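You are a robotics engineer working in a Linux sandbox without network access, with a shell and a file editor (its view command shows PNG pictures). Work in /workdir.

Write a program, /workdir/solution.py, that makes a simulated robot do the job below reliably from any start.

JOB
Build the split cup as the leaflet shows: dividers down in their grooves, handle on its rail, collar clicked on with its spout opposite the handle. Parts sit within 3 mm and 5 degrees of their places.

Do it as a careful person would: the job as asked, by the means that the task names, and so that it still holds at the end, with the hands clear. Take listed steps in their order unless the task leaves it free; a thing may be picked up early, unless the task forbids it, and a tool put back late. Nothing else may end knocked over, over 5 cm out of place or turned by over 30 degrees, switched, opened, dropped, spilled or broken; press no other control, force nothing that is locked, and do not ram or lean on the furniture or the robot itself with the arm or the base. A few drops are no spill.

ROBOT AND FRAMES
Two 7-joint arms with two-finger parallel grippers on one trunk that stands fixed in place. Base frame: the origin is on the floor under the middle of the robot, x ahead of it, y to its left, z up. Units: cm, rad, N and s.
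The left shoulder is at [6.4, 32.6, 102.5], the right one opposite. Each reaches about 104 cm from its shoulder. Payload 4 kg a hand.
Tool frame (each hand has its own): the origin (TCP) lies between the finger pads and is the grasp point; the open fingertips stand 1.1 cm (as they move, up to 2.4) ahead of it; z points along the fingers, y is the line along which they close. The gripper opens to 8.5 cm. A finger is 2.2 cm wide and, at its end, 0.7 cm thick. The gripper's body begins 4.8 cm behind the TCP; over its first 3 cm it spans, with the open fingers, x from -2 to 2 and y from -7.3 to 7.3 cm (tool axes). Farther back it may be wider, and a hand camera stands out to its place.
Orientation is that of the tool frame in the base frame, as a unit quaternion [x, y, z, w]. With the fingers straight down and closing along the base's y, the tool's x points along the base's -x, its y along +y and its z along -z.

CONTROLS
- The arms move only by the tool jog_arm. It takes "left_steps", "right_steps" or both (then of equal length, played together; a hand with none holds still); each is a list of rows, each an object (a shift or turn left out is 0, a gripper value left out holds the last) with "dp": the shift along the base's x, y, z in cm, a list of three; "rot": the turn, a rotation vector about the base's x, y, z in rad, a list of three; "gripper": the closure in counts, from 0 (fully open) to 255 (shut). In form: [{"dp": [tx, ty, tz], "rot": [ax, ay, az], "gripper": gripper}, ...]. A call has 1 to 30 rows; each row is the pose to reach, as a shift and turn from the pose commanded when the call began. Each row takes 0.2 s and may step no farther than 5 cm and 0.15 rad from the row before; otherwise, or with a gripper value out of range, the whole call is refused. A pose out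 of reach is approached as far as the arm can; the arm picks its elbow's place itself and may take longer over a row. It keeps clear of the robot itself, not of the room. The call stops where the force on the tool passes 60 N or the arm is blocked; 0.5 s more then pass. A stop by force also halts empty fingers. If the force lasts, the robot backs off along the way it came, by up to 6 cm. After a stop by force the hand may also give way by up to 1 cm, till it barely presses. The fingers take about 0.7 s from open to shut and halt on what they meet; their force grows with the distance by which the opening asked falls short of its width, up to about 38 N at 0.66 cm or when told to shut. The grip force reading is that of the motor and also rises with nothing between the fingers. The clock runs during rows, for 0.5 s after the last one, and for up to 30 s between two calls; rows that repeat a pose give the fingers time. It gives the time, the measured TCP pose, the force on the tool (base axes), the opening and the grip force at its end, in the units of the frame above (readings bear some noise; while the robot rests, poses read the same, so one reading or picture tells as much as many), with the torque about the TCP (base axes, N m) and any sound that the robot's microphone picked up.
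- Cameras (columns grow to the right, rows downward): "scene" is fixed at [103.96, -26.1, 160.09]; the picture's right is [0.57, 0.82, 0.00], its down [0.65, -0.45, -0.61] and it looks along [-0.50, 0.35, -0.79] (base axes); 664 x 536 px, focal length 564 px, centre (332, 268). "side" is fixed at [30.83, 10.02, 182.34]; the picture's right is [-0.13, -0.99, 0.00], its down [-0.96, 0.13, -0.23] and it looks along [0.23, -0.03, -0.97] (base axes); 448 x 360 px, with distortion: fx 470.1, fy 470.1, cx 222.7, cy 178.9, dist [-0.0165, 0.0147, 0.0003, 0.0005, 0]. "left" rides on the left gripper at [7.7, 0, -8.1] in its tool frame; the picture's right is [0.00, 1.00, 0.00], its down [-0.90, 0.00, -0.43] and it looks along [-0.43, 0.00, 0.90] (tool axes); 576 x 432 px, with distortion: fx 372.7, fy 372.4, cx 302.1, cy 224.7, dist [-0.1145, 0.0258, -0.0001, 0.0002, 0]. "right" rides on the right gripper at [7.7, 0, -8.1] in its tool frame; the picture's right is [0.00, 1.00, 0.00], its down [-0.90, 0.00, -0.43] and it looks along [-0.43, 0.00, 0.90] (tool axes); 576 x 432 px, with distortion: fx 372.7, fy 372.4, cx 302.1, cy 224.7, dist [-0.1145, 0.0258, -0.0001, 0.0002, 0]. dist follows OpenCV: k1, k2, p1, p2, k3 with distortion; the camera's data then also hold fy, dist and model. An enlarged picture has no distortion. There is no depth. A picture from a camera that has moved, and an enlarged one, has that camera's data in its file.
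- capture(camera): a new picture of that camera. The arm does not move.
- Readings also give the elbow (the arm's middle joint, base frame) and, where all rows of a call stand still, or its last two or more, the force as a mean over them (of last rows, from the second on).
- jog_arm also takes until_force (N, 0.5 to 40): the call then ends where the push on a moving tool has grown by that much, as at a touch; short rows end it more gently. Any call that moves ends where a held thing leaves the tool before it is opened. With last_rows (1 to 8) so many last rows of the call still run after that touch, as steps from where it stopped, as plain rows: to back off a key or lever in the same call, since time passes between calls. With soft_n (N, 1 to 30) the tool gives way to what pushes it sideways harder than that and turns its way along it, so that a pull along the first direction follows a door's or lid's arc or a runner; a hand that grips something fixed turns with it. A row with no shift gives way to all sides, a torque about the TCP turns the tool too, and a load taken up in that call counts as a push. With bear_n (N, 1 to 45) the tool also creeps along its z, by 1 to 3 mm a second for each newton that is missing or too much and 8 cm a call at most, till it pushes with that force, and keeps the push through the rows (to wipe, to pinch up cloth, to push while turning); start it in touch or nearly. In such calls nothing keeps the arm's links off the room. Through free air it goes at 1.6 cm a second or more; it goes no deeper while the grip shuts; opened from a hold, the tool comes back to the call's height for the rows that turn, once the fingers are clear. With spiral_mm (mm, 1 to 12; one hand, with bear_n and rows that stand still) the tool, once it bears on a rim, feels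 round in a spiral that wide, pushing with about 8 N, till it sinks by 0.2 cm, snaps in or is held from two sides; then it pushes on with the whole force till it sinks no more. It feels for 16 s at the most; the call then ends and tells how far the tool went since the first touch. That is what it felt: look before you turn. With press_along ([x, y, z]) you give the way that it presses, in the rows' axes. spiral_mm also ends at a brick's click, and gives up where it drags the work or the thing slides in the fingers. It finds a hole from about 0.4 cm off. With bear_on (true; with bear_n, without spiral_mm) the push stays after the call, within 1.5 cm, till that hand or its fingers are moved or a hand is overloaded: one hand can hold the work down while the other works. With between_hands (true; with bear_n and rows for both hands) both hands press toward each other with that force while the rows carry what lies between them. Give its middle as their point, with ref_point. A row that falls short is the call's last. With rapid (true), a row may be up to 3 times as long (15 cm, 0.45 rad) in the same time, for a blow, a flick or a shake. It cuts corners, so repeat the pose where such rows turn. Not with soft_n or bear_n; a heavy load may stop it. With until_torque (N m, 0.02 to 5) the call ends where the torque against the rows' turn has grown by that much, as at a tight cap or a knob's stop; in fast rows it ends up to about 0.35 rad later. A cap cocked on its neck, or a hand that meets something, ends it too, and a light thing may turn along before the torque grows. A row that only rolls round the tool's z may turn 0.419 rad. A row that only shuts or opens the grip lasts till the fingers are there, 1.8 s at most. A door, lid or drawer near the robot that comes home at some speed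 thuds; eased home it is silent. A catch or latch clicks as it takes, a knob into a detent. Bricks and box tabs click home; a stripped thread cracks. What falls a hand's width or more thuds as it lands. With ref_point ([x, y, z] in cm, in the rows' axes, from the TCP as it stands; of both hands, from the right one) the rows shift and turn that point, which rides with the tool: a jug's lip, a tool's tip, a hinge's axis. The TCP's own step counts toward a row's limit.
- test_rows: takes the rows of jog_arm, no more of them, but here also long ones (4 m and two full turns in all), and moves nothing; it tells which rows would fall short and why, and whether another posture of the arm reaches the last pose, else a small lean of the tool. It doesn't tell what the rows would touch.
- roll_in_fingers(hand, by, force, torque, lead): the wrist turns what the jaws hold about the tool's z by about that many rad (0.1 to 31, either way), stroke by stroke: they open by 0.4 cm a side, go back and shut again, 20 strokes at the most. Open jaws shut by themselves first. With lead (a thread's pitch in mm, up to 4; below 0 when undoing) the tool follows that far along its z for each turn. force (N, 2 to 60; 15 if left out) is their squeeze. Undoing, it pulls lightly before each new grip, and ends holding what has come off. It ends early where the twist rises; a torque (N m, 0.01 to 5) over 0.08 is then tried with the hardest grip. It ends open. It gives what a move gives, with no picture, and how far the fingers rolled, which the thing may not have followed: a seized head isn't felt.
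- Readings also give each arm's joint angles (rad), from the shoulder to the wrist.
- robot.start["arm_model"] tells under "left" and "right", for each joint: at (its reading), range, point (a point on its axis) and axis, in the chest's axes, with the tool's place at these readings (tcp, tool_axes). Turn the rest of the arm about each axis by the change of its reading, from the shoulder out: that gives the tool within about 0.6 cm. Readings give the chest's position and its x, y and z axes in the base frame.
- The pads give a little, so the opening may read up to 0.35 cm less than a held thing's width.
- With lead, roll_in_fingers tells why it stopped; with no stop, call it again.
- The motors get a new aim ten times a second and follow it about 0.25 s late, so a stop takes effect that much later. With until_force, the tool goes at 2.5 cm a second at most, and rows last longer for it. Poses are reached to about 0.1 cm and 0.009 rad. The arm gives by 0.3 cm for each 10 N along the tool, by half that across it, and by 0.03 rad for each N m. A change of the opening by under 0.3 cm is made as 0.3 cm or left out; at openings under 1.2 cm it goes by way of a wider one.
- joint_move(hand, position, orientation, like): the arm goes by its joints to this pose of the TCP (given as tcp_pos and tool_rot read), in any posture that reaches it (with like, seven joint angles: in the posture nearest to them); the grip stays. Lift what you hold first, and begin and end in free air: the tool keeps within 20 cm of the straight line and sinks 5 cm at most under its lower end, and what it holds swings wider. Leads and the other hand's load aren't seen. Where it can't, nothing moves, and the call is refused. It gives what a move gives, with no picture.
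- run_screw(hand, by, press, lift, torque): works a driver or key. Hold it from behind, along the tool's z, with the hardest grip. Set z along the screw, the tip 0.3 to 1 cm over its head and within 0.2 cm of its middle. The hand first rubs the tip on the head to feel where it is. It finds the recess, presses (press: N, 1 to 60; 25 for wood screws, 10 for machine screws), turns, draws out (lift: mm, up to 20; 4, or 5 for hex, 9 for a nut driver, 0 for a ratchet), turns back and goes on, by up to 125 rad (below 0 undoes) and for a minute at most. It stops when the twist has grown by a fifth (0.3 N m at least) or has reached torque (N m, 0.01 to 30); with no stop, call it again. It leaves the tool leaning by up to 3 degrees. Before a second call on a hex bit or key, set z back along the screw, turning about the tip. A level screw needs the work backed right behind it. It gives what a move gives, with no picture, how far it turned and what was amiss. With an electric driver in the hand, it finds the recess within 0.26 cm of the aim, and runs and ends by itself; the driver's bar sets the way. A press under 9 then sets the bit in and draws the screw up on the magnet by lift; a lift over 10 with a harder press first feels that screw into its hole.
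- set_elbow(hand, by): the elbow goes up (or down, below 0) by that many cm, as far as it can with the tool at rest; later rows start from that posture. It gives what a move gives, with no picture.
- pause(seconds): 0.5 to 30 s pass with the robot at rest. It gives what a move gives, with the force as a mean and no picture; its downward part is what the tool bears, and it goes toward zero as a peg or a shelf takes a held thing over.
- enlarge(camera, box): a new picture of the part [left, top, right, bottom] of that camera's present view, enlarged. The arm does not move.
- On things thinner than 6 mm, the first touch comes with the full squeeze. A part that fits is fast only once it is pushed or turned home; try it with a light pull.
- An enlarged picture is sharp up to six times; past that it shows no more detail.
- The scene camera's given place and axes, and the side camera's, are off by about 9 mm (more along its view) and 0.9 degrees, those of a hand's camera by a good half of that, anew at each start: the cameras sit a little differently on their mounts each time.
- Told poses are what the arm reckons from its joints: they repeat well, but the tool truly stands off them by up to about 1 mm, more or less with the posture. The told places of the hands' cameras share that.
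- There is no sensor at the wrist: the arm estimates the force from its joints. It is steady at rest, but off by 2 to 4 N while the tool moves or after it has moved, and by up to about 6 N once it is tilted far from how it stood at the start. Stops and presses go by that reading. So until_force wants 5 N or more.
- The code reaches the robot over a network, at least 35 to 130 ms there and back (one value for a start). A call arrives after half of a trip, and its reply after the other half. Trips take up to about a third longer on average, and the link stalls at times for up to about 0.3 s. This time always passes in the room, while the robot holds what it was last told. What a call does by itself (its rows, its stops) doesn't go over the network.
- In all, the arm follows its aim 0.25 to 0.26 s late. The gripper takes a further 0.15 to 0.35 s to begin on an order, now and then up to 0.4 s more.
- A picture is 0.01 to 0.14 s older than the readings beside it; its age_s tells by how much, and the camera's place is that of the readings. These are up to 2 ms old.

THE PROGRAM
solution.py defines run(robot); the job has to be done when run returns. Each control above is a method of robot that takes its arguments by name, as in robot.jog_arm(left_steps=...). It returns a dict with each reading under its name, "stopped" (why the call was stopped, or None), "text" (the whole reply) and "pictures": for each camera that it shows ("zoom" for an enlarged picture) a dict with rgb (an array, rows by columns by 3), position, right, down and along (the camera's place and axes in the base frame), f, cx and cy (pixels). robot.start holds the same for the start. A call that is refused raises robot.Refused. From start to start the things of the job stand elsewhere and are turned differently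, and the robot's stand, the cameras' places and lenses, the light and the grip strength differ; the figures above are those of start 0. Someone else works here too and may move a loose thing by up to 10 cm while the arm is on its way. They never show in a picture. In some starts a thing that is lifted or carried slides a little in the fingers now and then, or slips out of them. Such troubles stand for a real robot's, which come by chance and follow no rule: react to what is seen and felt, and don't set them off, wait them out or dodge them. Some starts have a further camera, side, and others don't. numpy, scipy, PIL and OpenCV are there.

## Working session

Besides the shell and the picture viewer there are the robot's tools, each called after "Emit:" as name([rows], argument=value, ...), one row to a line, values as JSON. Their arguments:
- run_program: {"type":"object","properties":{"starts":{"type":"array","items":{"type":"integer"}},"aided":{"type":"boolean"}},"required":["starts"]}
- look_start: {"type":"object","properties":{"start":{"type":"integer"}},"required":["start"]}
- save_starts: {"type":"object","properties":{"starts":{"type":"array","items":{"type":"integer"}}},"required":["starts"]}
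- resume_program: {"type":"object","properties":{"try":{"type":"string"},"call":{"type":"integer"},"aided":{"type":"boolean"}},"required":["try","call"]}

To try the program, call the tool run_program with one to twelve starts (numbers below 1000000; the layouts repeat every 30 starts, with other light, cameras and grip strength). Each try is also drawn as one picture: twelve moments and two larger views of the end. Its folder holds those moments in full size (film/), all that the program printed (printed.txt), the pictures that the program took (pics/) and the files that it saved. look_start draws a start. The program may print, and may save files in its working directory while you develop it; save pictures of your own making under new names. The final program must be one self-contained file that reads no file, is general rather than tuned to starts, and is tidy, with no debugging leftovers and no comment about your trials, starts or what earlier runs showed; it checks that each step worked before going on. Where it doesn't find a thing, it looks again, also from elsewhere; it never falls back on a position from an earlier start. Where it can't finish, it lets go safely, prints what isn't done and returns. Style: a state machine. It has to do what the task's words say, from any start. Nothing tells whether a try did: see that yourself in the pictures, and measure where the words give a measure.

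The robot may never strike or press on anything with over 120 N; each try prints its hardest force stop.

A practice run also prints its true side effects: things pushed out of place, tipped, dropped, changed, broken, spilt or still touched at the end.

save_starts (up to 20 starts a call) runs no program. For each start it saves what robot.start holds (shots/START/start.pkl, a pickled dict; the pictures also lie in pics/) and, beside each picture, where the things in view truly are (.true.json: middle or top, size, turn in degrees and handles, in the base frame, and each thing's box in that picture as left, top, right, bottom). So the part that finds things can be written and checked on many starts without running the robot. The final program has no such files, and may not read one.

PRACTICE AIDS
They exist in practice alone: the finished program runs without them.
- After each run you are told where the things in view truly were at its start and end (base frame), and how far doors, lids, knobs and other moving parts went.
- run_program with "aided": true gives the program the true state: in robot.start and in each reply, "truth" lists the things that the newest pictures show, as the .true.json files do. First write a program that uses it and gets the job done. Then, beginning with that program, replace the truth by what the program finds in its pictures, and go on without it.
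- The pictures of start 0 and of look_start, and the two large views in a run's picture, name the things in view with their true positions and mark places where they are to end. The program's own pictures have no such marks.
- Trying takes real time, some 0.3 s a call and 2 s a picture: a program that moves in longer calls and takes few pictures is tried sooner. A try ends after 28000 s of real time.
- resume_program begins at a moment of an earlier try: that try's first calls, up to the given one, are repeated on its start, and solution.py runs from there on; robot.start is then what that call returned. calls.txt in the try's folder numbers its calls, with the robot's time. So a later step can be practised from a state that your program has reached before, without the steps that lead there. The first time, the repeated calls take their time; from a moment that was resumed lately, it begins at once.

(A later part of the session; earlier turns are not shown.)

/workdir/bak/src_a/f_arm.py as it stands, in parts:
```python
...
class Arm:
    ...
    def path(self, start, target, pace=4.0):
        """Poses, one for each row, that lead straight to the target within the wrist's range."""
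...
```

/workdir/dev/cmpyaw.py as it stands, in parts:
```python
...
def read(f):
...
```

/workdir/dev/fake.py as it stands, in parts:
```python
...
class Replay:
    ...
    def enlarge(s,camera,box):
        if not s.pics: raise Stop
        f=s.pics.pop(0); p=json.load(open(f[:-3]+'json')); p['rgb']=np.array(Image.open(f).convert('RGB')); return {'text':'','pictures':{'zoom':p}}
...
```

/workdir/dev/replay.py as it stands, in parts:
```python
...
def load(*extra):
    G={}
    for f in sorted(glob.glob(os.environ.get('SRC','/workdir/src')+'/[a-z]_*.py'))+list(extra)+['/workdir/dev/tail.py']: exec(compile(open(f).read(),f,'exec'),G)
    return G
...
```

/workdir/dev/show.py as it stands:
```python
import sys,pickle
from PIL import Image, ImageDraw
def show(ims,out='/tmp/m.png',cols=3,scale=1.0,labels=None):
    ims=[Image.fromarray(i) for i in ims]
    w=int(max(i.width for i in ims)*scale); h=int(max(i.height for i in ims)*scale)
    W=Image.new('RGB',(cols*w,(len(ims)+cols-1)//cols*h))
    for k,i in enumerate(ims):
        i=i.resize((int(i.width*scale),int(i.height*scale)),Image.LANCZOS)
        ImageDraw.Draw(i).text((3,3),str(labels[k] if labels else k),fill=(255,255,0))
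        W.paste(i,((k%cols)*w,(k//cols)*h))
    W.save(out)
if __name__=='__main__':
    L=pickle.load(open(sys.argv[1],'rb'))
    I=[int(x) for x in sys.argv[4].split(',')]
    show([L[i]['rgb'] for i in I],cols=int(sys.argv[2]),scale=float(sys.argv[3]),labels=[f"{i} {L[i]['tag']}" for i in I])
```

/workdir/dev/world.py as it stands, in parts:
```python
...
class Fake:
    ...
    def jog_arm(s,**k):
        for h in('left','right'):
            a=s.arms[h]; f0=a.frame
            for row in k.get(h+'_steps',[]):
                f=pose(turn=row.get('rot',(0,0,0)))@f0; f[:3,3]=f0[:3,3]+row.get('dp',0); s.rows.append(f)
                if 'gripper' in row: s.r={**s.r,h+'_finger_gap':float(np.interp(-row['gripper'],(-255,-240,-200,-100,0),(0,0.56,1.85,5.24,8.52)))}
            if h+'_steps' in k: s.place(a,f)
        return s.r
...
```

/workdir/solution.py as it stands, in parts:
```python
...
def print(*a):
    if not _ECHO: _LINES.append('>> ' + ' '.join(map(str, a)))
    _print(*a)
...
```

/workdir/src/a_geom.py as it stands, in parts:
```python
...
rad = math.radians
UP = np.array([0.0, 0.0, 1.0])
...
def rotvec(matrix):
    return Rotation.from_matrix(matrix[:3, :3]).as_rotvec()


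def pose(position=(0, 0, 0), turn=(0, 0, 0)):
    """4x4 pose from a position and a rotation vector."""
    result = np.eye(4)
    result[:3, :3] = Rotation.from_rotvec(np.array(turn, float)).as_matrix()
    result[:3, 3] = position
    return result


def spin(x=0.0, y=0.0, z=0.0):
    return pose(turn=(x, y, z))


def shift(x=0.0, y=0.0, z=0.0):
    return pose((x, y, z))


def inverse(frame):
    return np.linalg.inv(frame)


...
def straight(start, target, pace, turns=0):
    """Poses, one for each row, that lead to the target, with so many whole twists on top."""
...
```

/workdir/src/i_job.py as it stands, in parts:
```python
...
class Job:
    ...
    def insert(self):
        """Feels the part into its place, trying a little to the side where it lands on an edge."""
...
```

```bash
cd /workdir && cat dev/rows.py; python3 dev/rows.py 043_start2 343 354 | cut -c1-260; cat dev/ps.py; python3 dev/ps.py | tail -60
```

```text
import pickle,sys,numpy as np
np.set_printoptions(suppress=True,precision=3,linewidth=200)
s,log=pickle.load(open(f'/workdir/runs/{sys.argv[1]}/rec.pkl','rb'))
for i in range(int(sys.argv[2]),int(sys.argv[3])):
    n,kw,r=log[i-1]
    if n!='jog_arm': print(i,n); continue
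    h='left' if 'left_steps' in kw else 'right'; rows=kw[h+'_steps']
    print(i,h,len(rows),*[np.array(v) for k,v in rows[-1].items()],{k:v for k,v in kw.items() if 'steps' not in k},r[h+'_tcp_pos'],'F',r[h+'_wrist_force'],'T',r[h+'_wrist_torque'],'gap',r[h+'_finger_gap'],r[h+'_gripper_force'],r['t'],[l[:120] for l in r['text'].split('\n') if not l.startswith(('left_','right_','chest','t:')) and 'joints allow' not in l])
343 test_rows
344 left 15 [ -1.373   0.671 -10.339] [-0.043 -0.002  1.883] {} [69.52, 47.74, 82.61] F [1.3, -0.5, 0.6] T [0.02, 0.12, -0.09] gap 7.12 0.1 543.9 []
345 enlarge
346 left 1 [-0.032 -0.059  0.038] [ 0.002 -0.001  0.001] {} [69.44, 47.72, 82.73] F [1.0, -0.3, -0.8] T [-0.02, 0.08, -0.09] gap 7.12 0.0 544.9 []
347 left 9 [-0.009 -0.044 -4.   ] [-0.  0. -0.] {'until_force': 7.0} [69.43, 47.67, 78.69] F [1.5, -1.3, 0.3] T [0.11, 0.01, 0.3] gap 7.12 0.1 547.3 []
348 left 9 [-0.003 -0.013 -1.2  ] [0. 0. 0.] {'until_force': 6.0} [69.44, 47.72, 78.45] F [-0.5, -1.1, 1.6] T [0.11, -0.18, 0.18] gap 7.12 0.2 549.0 ['stopped in row 6 (left hand): the force on the tool changed by as much as was asked; the commanded pose now l
349 left 3 110 {} [69.62, 47.67, 79.16] F [-2.3, -1.5, 10.1] T [0.12, -0.18, -0.12] gap 4.91 3.0 550.6 []
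350 left 3 43 {} [69.6, 47.67, 79.2] F [-0.4, -0.9, 0.3] T [0.25, -0.25, -0.2] gap 7.12 0.1 553.3 []
351 left 3 [0.002 0.016 4.   ] [-0.  0. -0.] {} [69.44, 47.63, 82.47] F [1.0, -0.5, -1.8] T [0.03, 0.17, -0.11] gap 7.12 0.1 554.5 []
352 left 8 [ 0.    0.   10.59] [-0.  0. -0.] {} [69.43, 47.63, 93.06] F [0.7, -0.5, -2.0] T [-0.01, -0.04, -0.16] gap 7.12 0.0 556.7 []
353 test_rows
import glob,re
for f in sorted(glob.glob('/workdir/runs/0[34]*/notes.txt')):
    L=open(f).read().split('\n'); loose=plan=''
    for i,l in enumerate(L):
        if '] loose' in l: loose=l
        if '] plan' in l: plan=l
        if '] pinch' in l and 'gripped' in L[i+1] and 'divider' in loose:
            m=re.search(r'\[\s*([-\d.]+)\s+([-\d.]+)\s+([-\d.]+)\s*\] yaw (\S+) tilt (\S+)',loose)
            g=re.search(r'grasp t (\[.*?\]) r (\[.*?\]) (\S+)',plan)
            print(f.split('/')[3],'pink' if 'pink' in loose else 'teal','z',m[3],'tilt',m[5],g and re.sub(' +',' ',g[1]),g and g[3][:4],'|',re.sub(' +',' ',l),'|',re.sub(' +',' ',L[i+1].split('gripped')[1].split(' r ')[0]))
031_start28 pink z 78.17 tilt 90.0 [-0.25 0.8 3.5 ] goal | [99] pinch True t [-0.07 -0.05 0.27] r [ 0.32 -0.17 0.12] 6.73 [-1.2 -1.7 1.6] |  5.93 33.7 [-2.2 1. 3.6] t [ 0.05 -0.12 0.02]
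031_start28 pink z 76.92 tilt 90.0 [0. 1.82 3.5 ] goal | [156] pinch True t [ 0.06 -0.06 0.33] r [ 0.41 -0.19 -0.01] 7.12 [-1.3 -1.9 1.5] |  6.33 32.6 [-1.8 0. 4.7] t [ 0.1 -0.12 0.01]
031_start28 pink z 76.86 tilt 93.5 [-2.65 1.39 3.95] goal | [214] pinch True t [0.06 0.05 0.59] r [-0.59 -0.17 0.08] 8.51 [-0.3 0.7 1.8] |  7.92 33.9 [-1.2 -1. 3.9] t [0.2 0.13 0.31]
031_start28 pink z 76.95 tilt 90.0 [-0. 1.82 5.2 ] goal | [301] pinch True t [-0.01 0.15 0.04] r [-0.26 -0. 0.38] 6.19 [-0.1 1.1 3. ] |  6.19 29.3 [-0.2 1.9 6. ] t [-0.02 0.17 0.01]
032_start32 teal z 76.06 tilt 90.2 [-2.43 1.56 3.95] goal | [99] pinch True t [0.01 0.02 0.35] r [ 0.1 -0.03 -0.04] 8.52 [-1. 1.1 2.8] |  7.88 32.9 [-0.2 2.6 4.3] t [ 0.06 -0.05 0.09]
032_start32 teal z 76.87 tilt 90.0 [0. 1.36 1.8 ] goal | [128] pinch True t [-0.08 0.02 0.35] r [ 0.03 0.15 -0.13] 8.52 [ 0.3 -1. 4.5] |  8.0 31.4 [ 1.3 -0.3 5.8] t [-0.01 -0.01 0.07]
035_start28 pink z 78.18 tilt 90.0 [-0.25 0.8 3.5 ] goal | [56] pinch True t [-0.03 -0. 0.26] r [0.29 0.04 0.12] 6.73 [-0.8 -1.7 0.9] |  3.91 29.1 [-5. -2.3 21. ] t [ 0.38 0.27 -1.2 ]
035_start28 pink z 76.91 tilt 89.9 [0. 1.82 5.2 ] goal | [171] pinch True t [-0.06 -0.11 0.26] r [0.32 0.1 0.03] 7.12 [-0.8 -2.2 1.8] |  6.19 33.6 [-1.5 -0.6 5.3] t [ 0.03 -0.13 -0.04]
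035_start28 pink z 76.98 tilt 75.8 [0. 1.99 5.5 ] goal | [232] pinch False t [0.03 0.09 1.33] r [ 0.02 -0.01 0.23] 7.12 [-0.9 -0.9 -0.7] |  6.19 33.6 [-2.7 0. 3.2] t [0.03 0.05 1.22]
035_start28 pink z 76.99 tilt 75.9 [-0. 1.99 5.5 ] goal | [302] pinch False t [ 0.01 -0.03 1.26] r [-0.07 -0.22 0.09] 7.12 [-0.8 -1.2 -0.2] |  6.19 33.5 [-1.4 -0.8 2.1] t [-0. -0.02 1.23]
038_start34 teal z 76.01 tilt 90.0 [-2.65 1.39 3.95] goal | [173] pinch True t [0.07 0.03 0.32] r [-0.21 0.33 -0.21] 8.52 [-0.8 1.8 0.2] |  7.92 37.5 [-0.3 2.6 3.8] t [0.14 0.02 0.01]
038_start34 teal z 76.03 tilt 90.2 [0. 1.54 1.58] goal | [198] pinch True t [ 0.01 -0. 0.31] r [ 0.34 -0.01 -0.06] 8.52 [-0.3 1.2 -0.2] |  8.0 36.5 [-2.6 2.3 5.6] t [-0.03 -0.07 0.05]
038_start38 teal z 76.43 tilt 87.5 [-2.87 1.56 3.95] goal | [166] pinch True t [-0.04 -0. 0.49] r [-0.39 0.21 0.38] 8.52 [ 1.1 0.9 -1.3] |  7.87 36.2 [0.8 0.3 3. ] t [-0. -0.01 0.22]
038_start38 teal z 76.04 tilt 89.6 [0. 1.36 1.8 ] goal | [244] pinch True t [-0.02 -0.07 0.28] r [ 0.24 0.19 -0.14] 8.52 [ 2. 1.7 -3.4] |  7.99 36.6 [ 1.2 1.4 -1. ] t [ 0.04 -0.04 0. ]
038_start40 teal z 76.79 tilt 93.1 [-0. 1.36 5.2 ] goal | [165] pinch True t [0.1 0.07 0.26] r [-0.23 -0.32 -0.11] 8.51 [-0.5 -2.3 1.7] |  7.99 39.7 [-0.7 0.6 4.5] t [ 0.17 0.16 -0. ]
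038_start40 teal z 76.04 tilt 90.0 [0. 1.36 3.5 ] goal | [274] pinch True t [ 0.12 -0.01 0.31] r [-0.04 -0.32 0.01] 8.51 [-1.7 -0.6 2.9] |  7.99 39.6 [-0.9 -0.5 6.4] t [ 0.06 -0.17 0.07]
038_start43 teal z 76.89 tilt 47.0 [-0.01 0.13 5.2 ] goal | [210] pinch False t [-0.05 -0.07 1.25] r [ 0.24 0.07 -0.05] 8.52 [ 1.7 1.5 -0.5] |  7.15 27.3 [2. 0. 2.2] t [-0.15 -0.01 1.24]
038_start43 teal z 76.89 tilt 52.2 [-0. 1.66 5.63] goal | [277] pinch False t [-0.01 0.1 1.12] r [-0.06 0.06 0.21] 8.47 [-0.3 -1.3 0.4] |  8.04 39.5 [-0.2 -1.3 1.1] t [0. 0.1 1.07]
038_start43 pink z 76.85 tilt 25.8 [0.24 1.06 5.39] goal | [397] pinch False t [ 0.08 -0.02 1.23] r [ 0.08 0.23 -0.31] 6.72 [ 1.3 -0.1 2.2] |  5.88 39.7 [1.2 0.1 2.9] t [ 0.07 -0.05 1.2 ]
038_start46 pink z 75.89 tilt 89.8 [2.65 1.39 3.95] goal | [260] pinch True t [-0.04 0.04 0.37] r [-0.05 -0.35 0.16] 8.51 [-0.8 0.3 3. ] |  7.88 40.8 [-0.9 1.5 2.7] t [-0. 0.06 0.07]
038_start46 pink z 76.02 tilt 90.0 [-0. 1.82 5.2 ] goal | [390] pinch True t [-0.02 0.08 0.16] r [-0.26 -0.07 -0.03] 7.12 [-1. 1.8 2.9] |  6.19 41.1 [-1.1 1.6 3.7] t [-0.1 -0.05 -0.14]
038_start46 pink z 75.99 tilt 83.5 [-0. 1.82 5.2 ] goal | [512] pinch False t [0.04 0.18 0.71] r [-0.48 0.16 0.2 ] 7.2 [-0.5 1.9 6.9] |  6.19 41.0 [1.3 2.5 7.5] t [0.02 0.49 0.4 ]
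040_start53 pink z 77.18 tilt 71.6 [-0. 2.09 5.79] goal | [252] pinch False t [-0.02 0.04 1.2 ] r [0.02 0. 0.03] 7.1 [-0.8 0.4 -0.6] |  6.19 35.6 [-0.6 0.5 0. ] t [-0.02 0.03 1.17]
040_start55 teal z 78.39 tilt 90.0 [2.65 1.39 3.95] goal | [210] pinch False t [0.1 0. 1.16] r [-0.07 0.16 0.03] 8.52 [ 0.2 -1.1 1.3] |  7.88 33.2 [ 0.3 -1.4 2.2] t [0.11 0. 1.12]
040_start55 teal z 76. tilt 89.6 [2.43 1.56 3.95] goal | [235] pinch True t [-0.03 0.01 0.33] r [0.19 0.03 0.07] 8.52 [ 0.7 -1.1 0.3] |  7.88 33.0 [1. 0.4 3.4] t [ 0.02 -0.29 0.04]
040_start55 teal z 76.05 tilt 90.0 [0. 1.36 3.5 ] goal | [607] pinch True t [ 0. -0.01 0.31] r [ 0.09 -0.15 -0.11] 8.52 [ 0.1 -0.2 1.4] |  8.0 32.6 [-0.5 -0.9 3.5] t [-0.03 0.01 0.07]
040_start57 teal z 76.02 tilt 90.2 [-0. 1.36 5.2 ] goal | [213] pinch True t [ 0. -0.02 0.3 ] r [-0.15 0.1 -0.12] 8.51 [-0.7 0.8 -0.4] |  7.99 43.7 [-0.7 0.6 5.5] t [-0.05 0.07 0.02]
040_start57 teal z 76.95 tilt 94.8 [-2.65 1.39 3.95] goal | [270] pinch True t [ 0.05 -0.08 0.52] r [ 0.52 0.11 -0.11] 8.51 [-1. -0.2 2.2] |  7.96 43.8 [0. 1.7 5.8] t [ 0.18 -0.11 0.2 ]
040_start57 teal z 76.99 tilt 95.0 [-0. 1.36 5.2 ] goal | [326] pinch True t [-0.06 0.09 0.69] r [-0.23 -0.14 0.1 ] 8.55 [-0.2 0.6 1.9] |  7.99 43.9 [ 1.4 -0.3 4.3] t [-0.06 0.17 0.42]
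040_start57 pink z 77. tilt 90.2 [2.65 1.39 3.95] goal | [449] pinch True t [ 0.03 -0.02 0.42] r [-0.2 0.06 0.01] 8.51 [0.1 0.9 0.9] |  6.03 4.7 [4.9 1.8 9.7] t [ 0.02 -0.43 -0.53]
040_start57 pink z 76.98 tilt 90.2 [-2.65 1.39 3.95] goal | [506] pinch True t [-0.04 -0.02 0.43] r [-0.34 -0.1 -0.1 ] 8.51 [-1.3 0.5 1.2] |  7.92 43.5 [1.6 1.2 6.4] t [-0. 0.22 0.14]
040_start57 pink z 76.08 tilt 90.2 [-2.65 1.39 3.95] goal | [538] pinch True t [-0.07 0.01 0.39] r [0.06 0.05 0.29] 8.51 [ 0.8 -0.3 1.2] |  7.88 44.1 [1.1 0.3 5.8] t [-0.07 0.1 0.06]
040_start57 pink z 76.07 tilt 90.1 [2.43 1.56 3.95] goal | [566] pinch True t [ 0.08 -0.01 0.33] r [ 0.13 -0.21 0.01] 8.51 [0. 1. 0.8] |  7.88 44.2 [-1.7 1.2 5.9] t [ 0.07 -0.02 0.05]
040_start57 pink z 76.08 tilt 90.1 [-2.43 1.56 3.95] goal | [594] pinch True t [-0.05 -0.02 0.31] r [ 0.36 -0.18 -0.15] 8.51 [0.1 1.3 0.8] |  7.88 43.6 [-1.1 0.1 5.4] t [-0.03 0. 0.02]
040_start57 pink z 76.09 tilt 90.2 [-2.65 1.39 3.95] goal | [744] pinch True t [0.03 0.07 0.36] r [ 0.19 0.07 -0.16] 8.51 [-0.7 0.7 1.2] |  7.92 43.2 [0.5 0.1 5.3] t [0.05 0.16 0.09]
040_start57 pink z 76.06 tilt 90.2 [-2.43 1.56 3.95] goal | [809] pinch True t [-0.01 0.01 0.32] r [ 0.15 -0.09 -0.1 ] 8.51 [0.1 1.2 1.1] |  7.88 43.7 [-1. 0.2 5.1] t [-0.05 0.02 0.05]
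040_start57 pink z 76.06 tilt 90.2 [-0. 2.09 5.79] goal | [873] pinch True t [ 0.11 -0.05 0.33] r [ 0.77 -0.07 0.08] 7.1 [-0.4 -1.4 0.2] |  6.22 43.8 [ 0.8 -1.7 3.2] t [ 0.21 -0.07 0.06]
040_start64 teal z 76.47 tilt 90.2 [0. 1.36 3.5 ] goal | [163] pinch True t [0.03 0.16 0.17] r [-0.67 0.18 0.03] 8.52 [1.3 0.9 4.3] |  7.99 42.8 [1.5 0.1 3.7] t [-0.03 0.26 -0.07]
040_start64 teal z 76.04 tilt 90.4 [0. 1.36 1.8 ] goal | [221] pinch True t [-0.03 -0.01 0.24] r [-0.12 -0.28 0.02] 8.52 [1.3 0.9 1. ] |  7.99 42.6 [0.2 0.2 5.4] t [-0. 0.03 0.01]
040_start64 teal z 75.99 tilt 90.3 [0. 1.36 3.5 ] goal | [283] pinch True t [0.08 0.04 0.22] r [-0.14 -0.3 -0.27] 8.52 [0.2 1.4 2.2] |  7.99 42.9 [-0.3 2.2 7.1] t [ 0.04 0.1 -0.04]
043_start101 teal z 76.23 tilt 84.6 [-0. 1.54 3.72] 8.0 | [234] pinch t [-0.02 -0.17 0.82] r [ 0.67 -0.24 0.18] 8.56 [-0.3 -0.3 3.5] |  8.0 35.6 [ 0.2 -0.3 5. ] t [ 0. -0.28 0.54]
043_start12 pink z 79.83 tilt 89.8 [-4.4 0. 3.5] 0.22 | [237] pinch t [ 0. -0. 1.17] r [-0.53 -0.32 -0.05] 1.97 [-1.4 -0.2 -0.6] |  0.24 25.1 [-0.1 0.4 -1.2] t [-0.02 -0.02 1.16]
043_start14 pink z 76.79 tilt 20.0 [-0. 1.99 5.5 ] 6.2 | [304] pinch t [-0.04 0.01 1.28] r [ 0.14 0.54 -0.17] 7.1 [ 1.9 -3.2 2.1] |  6.14 38.8 [ 1.7 -2.5 3. ] t [-0.05 0.02 1.25]
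043_start14 pink z 76.82 tilt 76.0 [0. 1.82 1.8 ] 6.2 | [407] pinch t [0.08 0.11 0.48] r [-0.14 0.53 0.06] 7.1 [-1.1 0.7 2.9] |  6.25 38.4 [-0.4 -0.7 5.4] t [0.08 0.2 0.25]
043_start14 pink z 76.82 tilt 89.8 [-0. 1.82 1.8 ] 6.2 | [482] pinch t [-0.03 -0.06 0.21] r [-0.02 -0.01 -0.19] 7.1 [-0.7 -1.1 1. ] |  4.62 3.5 [-1.1 -1.6 13.7] t [-0.01 -0.22 -0.51]
043_start14 pink z 76.87 tilt 90.2 [-0. 1.99 1.5 ] 6.2 | [544] pinch t [ 0.11 -0.01 0.26] r [0.26 0.13 0.02] 7.1 [-0.1 -2.1 1. ] |  6.22 38.7 [-1.7 0.4 5.3] t [ 0.04 -0.09 -0.05]
043_start14 pink z 79.27 tilt 108.6 [0. 1.82 3.5 ] 6.2 | [606] pinch t [-0.02 -0.04 1.22] r [ 0.28 0.05 -0.19] 7.1 [-0.6 -0.7 1.1] |  6.14 38.9 [1.8 0. 3.3] t [-0.02 -0.12 1.07]
043_start2 pink z 78.08 tilt 90.1 [-2.21 1.69 3.95] 7.9 | [246] pinch t [-0.01 0.06 0.79] r [0.04 0.01 0.08] 8.53 [-0.3 -0.6 2.6] |  7.88 32.9 [-0.5 -2.4 4.6] t [0.08 0.13 0.49]
043_start2 pink z 78.14 tilt 90.2 [0.25 0.8 3.5 ] 5.82 | [270] pinch t [-0.02 0.01 0.2 ] r [ 0.11 -0.15 0.15] 6.71 [-0.2 -1. 1.8] |  4.16 21.3 [-3.8 1.8 16.1] t [ 0.21 -0.17 -1.04]
043_start2 pink z 76.84 tilt 90.0 [0. 1.82 3.5 ] 6.2 | [348] pinch t [0.03 0. 0.25] r [ 0.42 0. -0. ] 7.12 [-0.5 -1.1 1.6] |  4.91 3.0 [-2.3 -1.5 10.1] t [ 0.22 0.02 -0.46]
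043_start2 pink z 76.9 tilt 90.1 [-0. 1.82 3.5 ] 6.2 | [470] pinch t [-0.02 0.12 0.2 ] r [0.19 0. 0.19] 7.15 [ 0. -0.1 1.5] |  4.89 1.8 [0. 1.3 6.9] t [-0.08 0.3 -0.47]
043_start2 pink z 76.9 tilt 90.2 [0. 1.82 3.5 ] 6.2 | [528] pinch t [0.12 0.08 0.24] r [ 0.16 0.21 -0.08] 7.12 [ 0.4 -1.3 1.3] |  4.91 2.5 [0. 1.2 9.3] t [ 0.22 -0.17 -0.46]
043_start2 pink z 76.88 tilt 90.1 [-0. 1.82 1.8 ] 6.2 | [590] pinch t [-0.05 0.22 0.02] r [-0.5 -0.14 0.06] 6.24 [ 0. -0.2 4.5] |  4.52 2.9 [-1.1 0.9 11.7] t [-0.12 0.22 -0.51]
043_start2 pink z 76.89 tilt 90.2 [0. 1.99 2.1 ] 6.2 | [651] pinch t [ 0.09 -0.07 0.23] r [ 0.33 -0.06 0.03] 7.12 [1.8 0.5 1.3] |  6.19 32.7 [0. 1.8 3.4] t [ 0.03 -0.15 -0.03]
043_start3 teal z 76.83 tilt 43.8 [-0. 1.36 1.8 ] 8.0 | [250] pinch t [-0.05 0.04 1.14] r [ 0.16 -0.08 0.33] 8.53 [-0.8 0.3 3.7] |  7.99 43.9 [-0.7 1.2 5.3] t [-0.18 0.12 1.03]
043_start4 teal z 76.05 tilt 90.2 [0. 1.66 1.37] 8.0 | [209] pinch t [ 0.05 -0.03 0.37] r [-0.05 -0.06 0.01] 8.52 [ 0.7 -0.7 -0.8] |  8.0 42.5 [0. 0. 2.3] t [ 0.02 -0.08 0.1 ]
043_start7 teal z 76.51 tilt 85.9 [0. 1.54 4.98] 8.0 | [192] pinch t [ 0.16 -0.05 0.64] r [-0.04 -0.29 0.06] 8.52 [-0.9 -1.9 1.8] |  8.0 30.4 [-0.8 -0.8 3.3] t [ 0.24 -0.1 0.43]
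043_start7 teal z 76.52 tilt 85.8 [0. 1.54 4.98] 8.0 | [261] pinch t [-0. -0.06 0.56] r [-0.34 -0.29 0.34] 8.52 [0.6 0.1 1.9] |  8.0 31.4 [-1.3 0. 4.3] t [ 0.11 -0.19 0.39]
043_start7 pink z 79.89 tilt 89.9 [-4.4 0. 3.5] 0.22 | [419] pinch t [-0.04 0.02 0.87] r [ 0.14 -0.21 0.25] 2.0 [-4.3 0.9 0. ] |  0.23 25.4 [-3.7 0.9 -0.1] t [-0.04 0.02 0.87]
043_start8 teal z 79.24 tilt 55.2 [-0.01 0.13 3.5 ] 7.51 | [222] pinch t [-0.05 0.06 1.23] r [0.03 0.08 0.18] 8.48 [-3.3 2. 2.6] |  7.13 26.2 [-3.6 3.1 5.4] t [-0.13 0.2 1.09]
```

```bash
cd /workdir && cat > /tmp/x_pinch.py <<'E'

OPEN=8.52
def run(robot):
    np.set_printoptions(suppress=True, precision=2, linewidth=170)
    S={'r':robot.start}
    def fr():
        r=S['r']; return pose(r['left_tcp_pos'], Rotation.from_quat(r['left_tool_rot']).as_rotvec())
    S['aim']=fr()
    def counts(g): return round(np.interp(g, (0, 0.56, 1.85, 5.24, OPEN), (255, 240, 200, 100, 0)))
    def go(target,pace,**kw):
        a=S['aim']; ps=straight(a,target,pace)
        S['r']=robot.jog_arm(left_steps=[{'dp':(p[:3,3]-a[:3,3]).tolist(),'rot':rotvec(p@inverse(a)).tolist()} for p in ps],**kw)
        S['aim']=fr() if S['r']['stopped'] else target
    def grip(g,n=3): S['r']=robot.jog_arm(left_steps=[{'gripper':counts(g)}]*n)
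    def st():
        r=S['r']; return f"z {r['left_tcp_pos'][2]:.2f} Fz {r['left_wrist_force'][2]} gap {r['left_finger_gap']} g {r['left_gripper_force']}"
    home=shift(z=0.3)@S['aim']
    def trial(name,opening=7.1,lift=0.0,pitch=0,to=4.9,force=6):
        top=home@shift(z=1.7)@spin(y=rad(pitch))@shift(z=-1.7); top=shift(z=1.1*abs(math.sin(rad(pitch))))@top
        go(top,1.0); grip(opening)
        go(shift(z=-1.5)@top,0.15,until_force=force); a=st()
        if lift: go(shift(z=lift)@S['aim'],0.5)
        b=st(); grip(to); c=st()
        print(name.ljust(18),'OK  ' if S['r']['left_finger_gap']>6 else 'MISS','|',a,'|',b,'|',c)
        grip(7.1); go(top,1.0)
    for k in range(2):
        trial('base')
        trial('lift .1',lift=.1)
        trial('lift .2',lift=.2)
        trial('lift .3',lift=.3)
        trial('lift .4',lift=.4)
        trial('press .15',lift=-.15)
        trial('press .3',lift=-.3)
        trial('open 6.7',opening=6.7)
        trial('open 6.7 lift .1',opening=6.7,lift=.1)
        trial('open 7.6',opening=7.6)
        trial('to 5.8',to=5.8)
        trial('pitch 10',pitch=10)
        trial('pitch -10',pitch=-10)
        trial('pitch 4',pitch=4)
E
cat src/a_geom.py /tmp/x_pinch.py > solution.py; grep -n "^ *34[5-8]\b" runs/043_start2/calls.txt | cut -c1-150
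```

```text
345:345 544.0 s enlarge
346:346 544.9 s jog_arm
347:347 547.3 s jog_arm
348:348 549.0 s jog_arm
```

Emit:
resume_program(try="043_start2", call=347, aided=true)

```text
start 2: the program ran to its end; ended at 812 s after 182 calls; force stops 0; side effects: none; picture: runs/044_start2/film.png
truly, at the start (base frame, cm): white split cup middle [71.4, 17.1, 80.2], turned -87.0 degrees; narrow pink divider middle [61.6, 47.2, 82.2], turned -87.0 degrees; wide teal divider middle [62.3, 35.6, 82.2], turned -87.0 degrees; wide teal divider middle [70.1, 47.7, 82.2], turned -87.0 degrees; narrow pink divider middle [70.8, 36.1, 82.2], turned -87.0 degrees; purple cup handle middle [58.2, 4.8, 79.4], turned -134.0 degrees; grey spout collar middle [69.5, -14.0, 78.2], turned -88.0 degrees; divider stand middle [65.9, 41.6, 77.6], turned -87.0 degrees
truly, at the end (base frame, cm): white split cup middle [65.3, 16.3, 80.2], turned -115.0 degrees; narrow pink divider middle [73.0, 45.8, 77.0], turned 67.0 degrees; wide teal divider middle [66.3, 16.4, 81.7], turned -115.0 degrees; wide teal divider middle [64.7, 17.1, 81.7], turned -115.0 degrees; narrow pink divider middle [72.5, 38.8, 82.2], turned -102.0 degrees; purple cup handle middle [58.2, 4.8, 79.4], turned -134.0 degrees; grey spout collar middle [69.5, -14.0, 78.2], turned -88.0 degrees; divider stand middle [69.4, 46.4, 77.6], turned -101.0 degrees; small riser cup middle [92.0, 70.0, 78.8], turned -90.0 degrees; copper paint cup middle [101.9, 40.5, 80.6], turned -90.0 degrees; split cup leaflet middle [87.5, 17.0, 89.5], turned -90.0 degrees; violet stir stick middle [103.3, 22.4, 83.1], turned 161.0 degrees; drip tray middle [100.5, 78.5, 77.3], turned -90.0 degrees; blank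 canvas middle [100.5, 78.5, 81.9], turned -90.0 degrees
SS | z 78.78 Fz 2.1 gap 6.71 g 0.6 | z 78.78 Fz 2.1 gap 6.71 g 0.6 | z 79.16 Fz 7.0 gap 4.89 g 0.8
open 6.7 lift .1   MISS | z 78.74 Fz 1.7 gap 6.68 g 0.6 | z 78.76 Fz 0.8 gap 6.63 g 0.0 | z 79.18 Fz 5.2 gap 4.89 g 0.3
open 7.6           MISS | z 78.30 Fz 2.8 gap 7.57 g 0.0 | z 78.30 Fz 2.8 gap 7.57 g 0.0 | z 79.20 Fz 11.3 gap 4.63 g 2.3
to 5.8             MISS | z 78.61 Fz 2.8 gap 6.6 g 5.6 | z 78.61 Fz 2.8 gap 6.6 g 5.6 | z 79.03 Fz 8.3 gap 5.59 g 3.2
pitch 10           MISS | z 78.62 Fz 1.2 gap 7.12 g 0.1 | z 78.62 Fz 1.2 gap 7.12 g 0.1 | z 79.26 Fz 8.0 gap 4.89 g 2.1
pitch -10          MISS | z 78.77 Fz 1.9 gap 7.05 g 1.0 | z 78.77 Fz 1.9 gap 7.05 g 1.0 | z 79.22 Fz 2.9 gap 4.89 g 0.1
pitch 4            MISS | z 78.65 Fz 2.7 gap 7.07 g 0.4 | z 78.65 Fz 2.7 gap 7.07 g 0.4 | z 79.18 Fz 7.1 gap 4.89 g 1.0
base               MISS | z 78.60 Fz 2.6 gap 7.15 g 0.5 | z 78.60 Fz 2.6 gap 7.15 g 0.5 | z 79.17 Fz 6.6 gap 4.89 g 1.2
lift .1            MISS | z 78.61 Fz 2.3 gap 7.07 g 0.2 | z 78.63 Fz 1.4 gap 7.05 g 0.5 | z 79.14 Fz 5.7 gap 4.89 g 1.1
lift .2            MISS | z 78.62 Fz 2.8 gap 7.07 g 0.8 | z 78.73 Fz 1.3 gap 7.07 g 0.1 | z 79.17 Fz 4.0 gap 4.89 g 0.8
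lift .3            MISS | z 78.64 Fz 1.9 gap 7.07 g 0.5 | z 78.85 Fz -0.6 gap 7.07 g 0.1 | z 79.19 Fz 3.8 gap 4.89 g 0.7
lift .4            MISS | z 78.65 Fz 1.0 gap 7.07 g 0.2 | z 78.96 Fz -0.7 gap 7.07 g 0.1 | z 79.16 Fz 2.2 gap 4.89 g 0.3
press .15          MISS | z 78.62 Fz 2.2 gap 7.12 g 0.3 | z 78.61 Fz 3.6 gap 7.12 g 0.8 | z 79.21 Fz 7.7 gap 4.52 g 1.9
press .3           MISS | z 78.64 Fz 0.7 gap 7.07 g 1.0 | z 78.61 Fz 3.1 gap 7.07 g 1.6 | z 79.19 Fz 10.8 gap 4.63 g 3.4
open 6.7           MISS | z 78.75 Fz 2.5 gap 6.63 g 0.2 | z 78.75 Fz 2.5 gap 6.63 g 0.2 | z 79.16 Fz 4.8 gap 4.89 g 0.6
open 6.7 lift .1   MISS | z 78.74 Fz 2.5 gap 6.68 g 0.7 | z 78.75 Fz 1.6 gap 6.68 g 0.0 | z 79.18 Fz 5.8 gap 4.89 g 0.8
open 7.6           MISS | z 78.45 Fz 2.3 gap 7.59 g 0.1 | z 78.45 Fz 2.3 gap 7.59 g 0.1 | z 79.22 Fz 11.1 gap 4.6 g 2.5
to 5.8             MISS | z 78.58 Fz 2.8 gap 7.15 g 0.8 | z 78.58 Fz 2.8 gap 7.15 g 0.8 | z 78.97 Fz 5.5 gap 5.8 g 1.2
pitch 10           MISS | z 78.63 Fz 2.9 gap 7.07 g 0.1 | z 78.63 Fz 2.9 gap 7.07 g 0.1 | z 79.32 Fz 1.8 gap 4.89 g 0.7
pitch -10          MISS | z 78.78 Fz 2.2 gap 7.07 g 0.1 | z 78.78 Fz 2.2 gap 7.07 g 0.1 | z 79.26 Fz 5.3 gap 4.91 g 2.2
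pitch 4            MISS | z 78.52 Fz 2.1 gap 7.12 g 0.1 | z 78.52 Fz 2.1 gap 7.12 g 0.1 | z 79.23 Fz 8.1 gap 4.89 g 2.9
```

```bash
cd /workdir && head -12 runs/044_start2/printed.txt; ls runs/044_start2 runs/044_start2/film
```

```text
base               MISS | z 78.43 Fz 1.8 gap 7.12 g 0.1 | z 78.43 Fz 1.8 gap 7.12 g 0.1 | z 79.15 Fz 7.3 gap 4.89 g 1.8
lift .1            MISS | z 78.49 Fz 2.6 gap 7.05 g 0.2 | z 78.48 Fz 1.7 gap 7.05 g 0.3 | z 79.17 Fz 5.9 gap 4.91 g 0.7
lift .2            MISS | z 78.49 Fz 2.7 gap 7.07 g 0.1 | z 78.57 Fz 0.9 gap 7.07 g 0.0 | z 79.12 Fz 5.1 gap 4.91 g 0.8
lift .3            MISS | z 78.44 Fz 1.8 gap 7.07 g 0.5 | z 78.68 Fz -1.2 gap 7.07 g 0.1 | z 79.13 Fz 6.4 gap 5.12 g 3.4
lift .4            MISS | z 78.56 Fz 2.8 gap 7.07 g 0.5 | z 78.86 Fz -0.3 gap 7.07 g 0.1 | z 79.16 Fz 2.4 gap 4.89 g 0.6
press .15          MISS | z 78.62 Fz 1.4 gap 7.12 g 0.6 | z 78.60 Fz 2.8 gap 7.12 g 1.1 | z 79.22 Fz 5.6 gap 4.73 g 3.5
press .3           MISS | z 78.65 Fz 2.0 gap 7.07 g 0.5 | z 78.62 Fz 4.6 gap 7.12 g 1.0 | z 79.15 Fz 11.0 gap 4.89 g 2.0
open 6.7           MISS | z 78.78 Fz 2.1 gap 6.71 g 0.6 | z 78.78 Fz 2.1 gap 6.71 g 0.6 | z 79.16 Fz 7.0 gap 4.89 g 0.8
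open 6.7 lift .1   MISS | z 78.74 Fz 1.7 gap 6.68 g 0.6 | z 78.76 Fz 0.8 gap 6.63 g 0.0 | z 79.18 Fz 5.2 gap 4.89 g 0.3
open 7.6           MISS | z 78.30 Fz 2.8 gap 7.57 g 0.0 | z 78.30 Fz 2.8 gap 7.57 g 0.0 | z 79.20 Fz 11.3 gap 4.63 g 2.3
to 5.8             MISS | z 78.61 Fz 2.8 gap 6.6 g 5.6 | z 78.61 Fz 2.8 gap 6.6 g 5.6 | z 79.03 Fz 8.3 gap 5.59 g 3.2
pitch 10           MISS | z 78.62 Fz 1.2 gap 7.12 g 0.1 | z 78.62 Fz 1.2 gap 7.12 g 0.1 | z 79.26 Fz 8.0 gap 4.89 g 2.1
runs/044_start2:
calls.txt
film
film.png
printed.txt
solution.py

runs/044_start2/film:
00_0s.png
01_48s.png
02_77s.png
03_122s.png
04_158s.png
05_204s.png
06_259s.png
07_326s.png
08_412s.png
09_545s.png
10_671s.png
11_812s.png
```

```bash
cd /workdir && python3 - <<'E'
s=open('/tmp/x_pinch.py').read()
s=s[:s.index("    def trial")]+'''
    def pic():
        r=robot.enlarge(camera='left',box=[170,150,450,360])
        return [(t['name'][:11],np.array(t['centre']),t.get('yaw'),t.get('tilt')) for t in r['truth'] if 'stand' in t['name'] or ('pink' in t['name'] and t['centre'][2]<79)]
    print(st(),pic())
    go(shift(z=-1.2)@S['aim'],0.15,until_force=6); print(st(),pic())
    for g in (6.75,6.4,6.05,5.7,5.2):
        grip(g); print(g,st(),S['r']['left_tcp_pos'],pic())
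'''
open('/tmp/x_pinch2.py','w').write(s)
E
cat src/a_geom.py /tmp/x_pinch2.py > solution.py
```

```text
(no output)
```

Emit:
resume_program(try="043_start2", call=347, aided=true)

```text
start 2: the program ran to its end; ended at 559 s after 13 calls; force stops 0; side effects: sc narrow0 is still touched; picture: runs/045_start2/film.png
truly, at the start (base frame, cm): white split cup middle [71.4, 17.1, 80.2], turned -87.0 degrees; narrow pink divider middle [61.6, 47.2, 82.2], turned -87.0 degrees; wide teal divider middle [62.3, 35.6, 82.2], turned -87.0 degrees; wide teal divider middle [70.1, 47.7, 82.2], turned -87.0 degrees; narrow pink divider middle [70.8, 36.1, 82.2], turned -87.0 degrees; purple cup handle middle [58.2, 4.8, 79.4], turned -134.0 degrees; grey spout collar middle [69.5, -14.0, 78.2], turned -88.0 degrees; divider stand middle [65.9, 41.6, 77.6], turned -87.0 degrees
truly, at the end (base frame, cm): white split cup middle [65.3, 16.3, 80.2], turned -115.0 degrees; narrow pink divider middle [71.2, 47.3, 77.0], turned 78.0 degrees; wide teal divider middle [66.3, 16.4, 81.7], turned -115.0 degrees; wide teal divider middle [64.7, 17.1, 81.7], turned -115.0 degrees; narrow pink divider middle [72.5, 40.8, 82.2], turned -103.0 degrees; purple cup handle middle [58.2, 4.8, 79.4], turned -134.0 degrees; grey spout collar middle [69.5, -14.0, 78.2], turned -88.0 degrees; divider stand middle [69.3, 47.3, 77.6], turned -102.0 degrees; small riser cup middle [92.0, 70.0, 78.8], turned -90.0 degrees; split cup leaflet middle [87.5, 17.0, 89.5], turned -90.0 degrees; violet stir stick middle [103.3, 22.4, 83.1], turned 161.0 degrees; drip tray middle [100.5, 78.5, 77.3], turned -90.0 degrees; blank canvas middle [100.5, 78.5, 81.9],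 turned -90.0 degrees
z 78.71 Fz 0.3 gap 7.12 g 0.0 [('narrow pink', array([71.2, 47.3, 77. ]), 77.0, 90), ('divider sta', array([69.3, 47.3, 77.6]), -102.0, 0)]
z 78.58 Fz 2.0 gap 6.63 g 1.0 [('narrow pink', array([71.2, 47.3, 77. ]), 77.0, 90), ('divider sta', array([69.3, 47.3, 77.6]), -102.0, 0)]
6.75 z 78.54 Fz 3.0 gap 6.81 g 1.5 [69.53, 47.81, 78.54] [('narrow pink', array([71.2, 47.3, 77. ]), 77.0, 90), ('divider sta', array([69.3, 47.3, 77.6]), -102.0, 0)]
6.4 z 78.64 Fz 3.3 gap 6.24 g 2.7 [69.52, 47.75, 78.64] [('narrow pink', array([71.1, 47.4, 77. ]), 78.0, 90), ('divider sta', array([69.3, 47.3, 77.6]), -102.0, 0)]
6.05 z 78.89 Fz 3.9 gap 6.08 g 0.7 [69.51, 47.67, 78.89] [('narrow pink', array([71.2, 47.4, 77. ]), 78.0, 90), ('divider sta', array([69.3, 47.3, 77.6]), -102.0, 0)]
5.7 z 79.04 Fz 6.5 gap 5.56 g 1.3 [69.58, 47.68, 79.04] [('narrow pink', array([71.2, 47.4, 77. ]), 78.0, 90), ('divider sta', array([69.3, 47.3, 77.6]), -102.0, 0)]
5.2 z 79.16 Fz 8.0 gap 5.04 g 2.2 [69.64, 47.76, 79.16] [('narrow pink', array([71.2, 47.3, 77. ]), 78.0, 90), ('divider sta', array([69.3, 47.3, 77.6]), -102.0, 0)]
```

```bash
cd /workdir && python3 - <<'E'
import sys,glob; sys.path.insert(0,'dev')
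from show import show
from PIL import Image; import numpy as np
fs=sorted(glob.glob('runs/045_start2/pics/*.png')); print(fs)
show([np.array(Image.open(f).convert('RGB')) for f in fs[-7:-1]],cols=3,scale=0.9)
import pickle
s,log=pickle.load(open('runs/043_start2/rec.pkl','rb')); last=None
for i,(n,k,r) in enumerate(log):
    if isinstance(r,dict):
        for t in r.get('truth') or []:
            if 'stand' in t['name'] and (t['centre'],t['yaw'])!=last: last=(t['centre'],t['yaw']); print(i+1,last)
E
```

```text
['runs/045_start2/pics/388_zoom.png', 'runs/045_start2/pics/390_zoom.png', 'runs/045_start2/pics/392_zoom.png', 'runs/045_start2/pics/394_zoom.png', 'runs/045_start2/pics/396_zoom.png', 'runs/045_start2/pics/398_zoom.png', 'runs/045_start2/pics/400_zoom.png']
14 ([65.9, 41.6, 77.6], -87.0)
247 ([66.0, 41.7, 77.6], -87.0)
248 ([65.9, 41.7, 77.6], -87.0)
271 ([66.0, 41.9, 77.6], -87.0)
329 ([69.2, 47.2, 77.6], -102.0)
331 ([69.3, 47.3, 77.6], -102.0)
349 ([69.3, 47.6, 77.6], -101.0)
471 ([69.3, 47.5, 77.6], -101.0)
529 ([69.3, 47.3, 77.6], -101.0)
652 ([69.3, 47.2, 77.6], -101.0)
719 ([69.3, 47.2, 77.6], -102.0)
```

View /tmp/m.png

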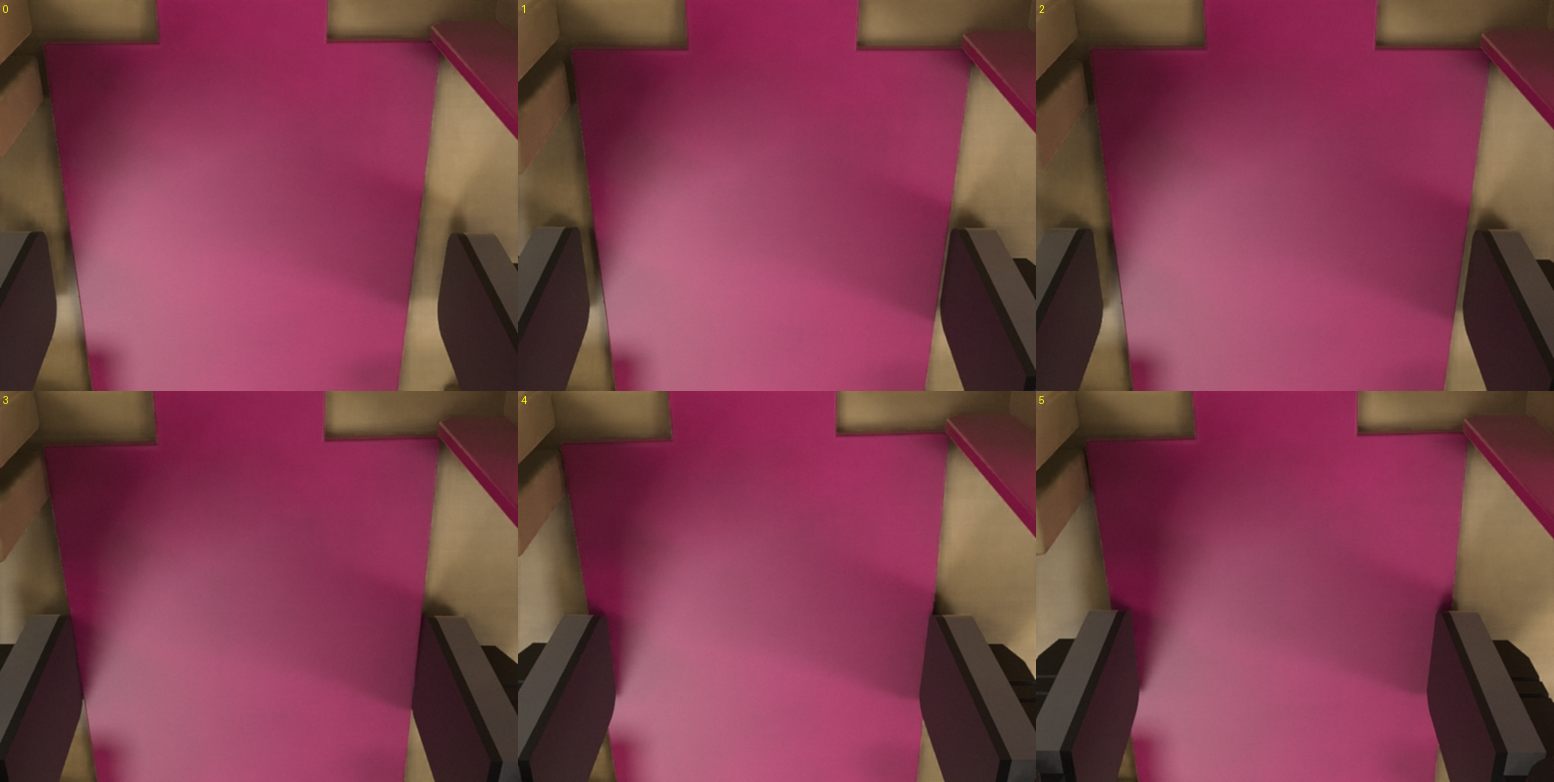

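```bash
cd /workdir && python3 - <<'E'
s=open('/tmp/x_pinch.py').read()
s=s[:s.index("    def trial")]+'''
    def where():
        r=robot.enlarge(camera='left',box=[100,100,500,400])
        t=[t for t in r['truth'] if 'pink' in t['name'] and t['centre'][2]<79][0]
        return pose((*t['centre'][:2],77),UP*rad(t['yaw']))
    rel=inverse(where())@home
    def trial(name,opening=7.1,lift=0.0,pitch=0,to=4.9,force=6,roll=0,wide=None,steps=()):
        top=where()@rel@shift(z=1.7)@spin(y=rad(pitch))@spin(x=rad(roll))@shift(z=-1.7); top=shift(z=1.1*abs(math.sin(rad(pitch)))+3.5*abs(math.sin(rad(roll))))@top
        go(top,1.0); grip(opening)
        go(shift(z=-1.5)@top,0.15,until_force=force); a=st()
        if lift: go(shift(z=lift)@S['aim'],0.5)
        if wide: grip(wide)
        b=st()
        for g in steps: grip(g)
        grip(to); c=st(); ok=S['r']['left_finger_gap']>6
        print(name.ljust(14),'OK  ' if ok else 'MISS','|',a,'|',b[:8],'|',c)
        grip(7.1); go(shift(z=0.5)@top,1.0)
    for k in range(2):
        trial('lift .3',lift=.3)
        trial('lift .36',lift=.36)
        trial('lift .24',lift=.24)
        trial('lift .3 wide',lift=.3,wide=8.0)
        trial('p10',pitch=10)
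        trial('p10 lift .3',pitch=10,lift=.3)
        trial('p20',pitch=20)
        trial('p20 lift .3',pitch=20,lift=.3)
        trial('p-12',pitch=-12)
        trial('p-12 lift .3',pitch=-12,lift=.3)
        trial('base')
'''
open('/tmp/x_pinch3.py','w').write(s)
E
cat src/a_geom.py /tmp/x_pinch3.py > solution.py
```

```text
(no output)
```

Emit:
resume_program(try="043_start2", call=347, aided=true)

```text
start 2: the program ran to its end; ended at 762 s after 171 calls; force stops 0; side effects: none; picture: runs/046_start2/film.png
truly, at the start (base frame, cm): white split cup middle [71.4, 17.1, 80.2], turned -87.0 degrees; narrow pink divider middle [61.6, 47.2, 82.2], turned -87.0 degrees; wide teal divider middle [62.3, 35.6, 82.2], turned -87.0 degrees; wide teal divider middle [70.1, 47.7, 82.2], turned -87.0 degrees; narrow pink divider middle [70.8, 36.1, 82.2], turned -87.0 degrees; purple cup handle middle [58.2, 4.8, 79.4], turned -134.0 degrees; grey spout collar middle [69.5, -14.0, 78.2], turned -88.0 degrees; divider stand middle [65.9, 41.6, 77.6], turned -87.0 degrees
truly, at the end (base frame, cm): white split cup middle [65.3, 16.3, 80.2], turned -115.0 degrees; narrow pink divider middle [71.1, 43.3, 77.0], turned 72.0 degrees; wide teal divider middle [66.3, 16.4, 81.7], turned -115.0 degrees; wide teal divider middle [64.7, 17.1, 81.7], turned -115.0 degrees; narrow pink divider middle [72.3, 36.7, 82.2], turned -101.0 degrees; purple cup handle middle [58.2, 4.8, 79.4], turned -134.0 degrees; grey spout collar middle [69.5, -14.0, 78.2], turned -88.0 degrees; divider stand middle [69.0, 43.9, 77.6], turned -101.0 degrees; split cup leaflet middle [87.5, 17.0, 89.5], turned -90.0 degrees; small riser cup middle [92.0, 70.0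, 78.8], turned -90.0 degrees; violet stir stick middle [103.3, 22.4, 83.1], turned 161.0 degrees
lift .3        MISS | z 78.45 Fz 2.0 gap 7.12 g 0.0 | z 78.66  | z 79.17 Fz 4.7 gap 4.84 g 1.1
lift .36       MISS | z 78.48 Fz 2.3 gap 7.05 g 0.2 | z 78.77  | z 79.18 Fz 3.7 gap 4.89 g 0.6
lift .24       MISS | z 78.46 Fz 1.3 gap 7.05 g 0.0 | z 78.70  | z 79.17 Fz 4.1 gap 4.89 g 1.0
lift .3 wide   MISS | z 78.46 Fz 2.6 gap 7.05 g 0.1 | z 78.73  | z 79.20 Fz 4.6 gap 4.76 g 5.7
p10            OK   | z 78.62 Fz 2.0 gap 7.12 g 0.4 | z 78.62  | z 78.88 Fz 4.8 gap 6.19 g 32.9
p10 lift .3    OK   | z 78.64 Fz 2.1 gap 7.05 g 0.1 | z 78.87  | z 78.92 Fz 0.3 gap 6.19 g 32.5
p20            OK   | z 78.72 Fz 1.1 gap 7.12 g 0.2 | z 78.72  | z 79.00 Fz 3.0 gap 6.19 g 32.5
p20 lift .3    OK   | z 78.76 Fz 1.5 gap 7.05 g 0.1 | z 78.98  | z 79.02 Fz -0.1 gap 6.16 g 32.6
p-12           OK   | z 78.69 Fz 2.7 gap 7.12 g 0.2 | z 78.69  | z 78.93 Fz 2.2 gap 6.19 g 32.6
p-12 lift .3   OK   | z 78.71 Fz 0.3 gap 6.84 g 0.0 | z 78.82  | z 78.91 Fz 1.7 gap 6.19 g 32.9
base           MISS | z 78.50 Fz 1.9 gap 7.05 g 0.1 | z 78.50  | z 79.14 Fz -1.5 gap 4.84 g 0.1
lift .3        MISS | z 78.47 Fz 2.5 gap 7.05 g 0.1 | z 78.79  | z 79.17 Fz 4.7 gap 4.89 g 0.7
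lift .36       MISS | z 78.49 Fz 0.9 gap 7.05 g 0.0 | z 78.82  | z 79.17 Fz 2.8 gap 4.89 g 1.5
lift .24       MISS | z 78.47 Fz 1.8 gap 7.12 g 0.1 | z 78.65  | z 79.15 Fz 5.0 gap 4.91 g 1.3
lift .3 wide   MISS | z 78.45 Fz 2.7 gap 7.07 g 0.1 | z 78.68  | z 79.17 Fz 4.7 gap 4.91 g 1.7
p10            OK   | z 78.65 Fz 2.8 gap 7.12 g 0.0 | z 78.65  | z 78.93 Fz 4.7 gap 6.16 g 32.7
p10 lift .3    OK   | z 78.61 Fz 2.7 gap 7.12 g 0.1 | z 78.82  | z 78.88 Fz 3.5 gap 6.19 g 33.1
p20            OK   | z 78.73 Fz 2.8 gap 7.05 g 0.7 | z 78.73  | z 78.93 Fz 4.3 gap 6.19 g 33.1
p20 lift .3    OK   | z 78.77 Fz 1.8 gap 7.05 g 0.1 | z 78.97  | z 79.02 Fz 0.7 gap 6.16 g 32.9
p-12           OK   | z 78.66 Fz 3.2 gap 7.12 g 0.3 | z 78.66  | z 78.90 Fz 4.2 gap 6.19 g 33.0
p-12 lift .3   OK   | z 78.68 Fz 1.6 gap 7.05 g 0.7 | z 78.92  | z 78.94 Fz 0.3 gap 6.19 g 32.4
base           MISS | z 78.46 Fz 3.0 gap 7.12 g 0.1 | z 78.46  | z 79.14 Fz 8.5 gap 4.76 g 8.1
```

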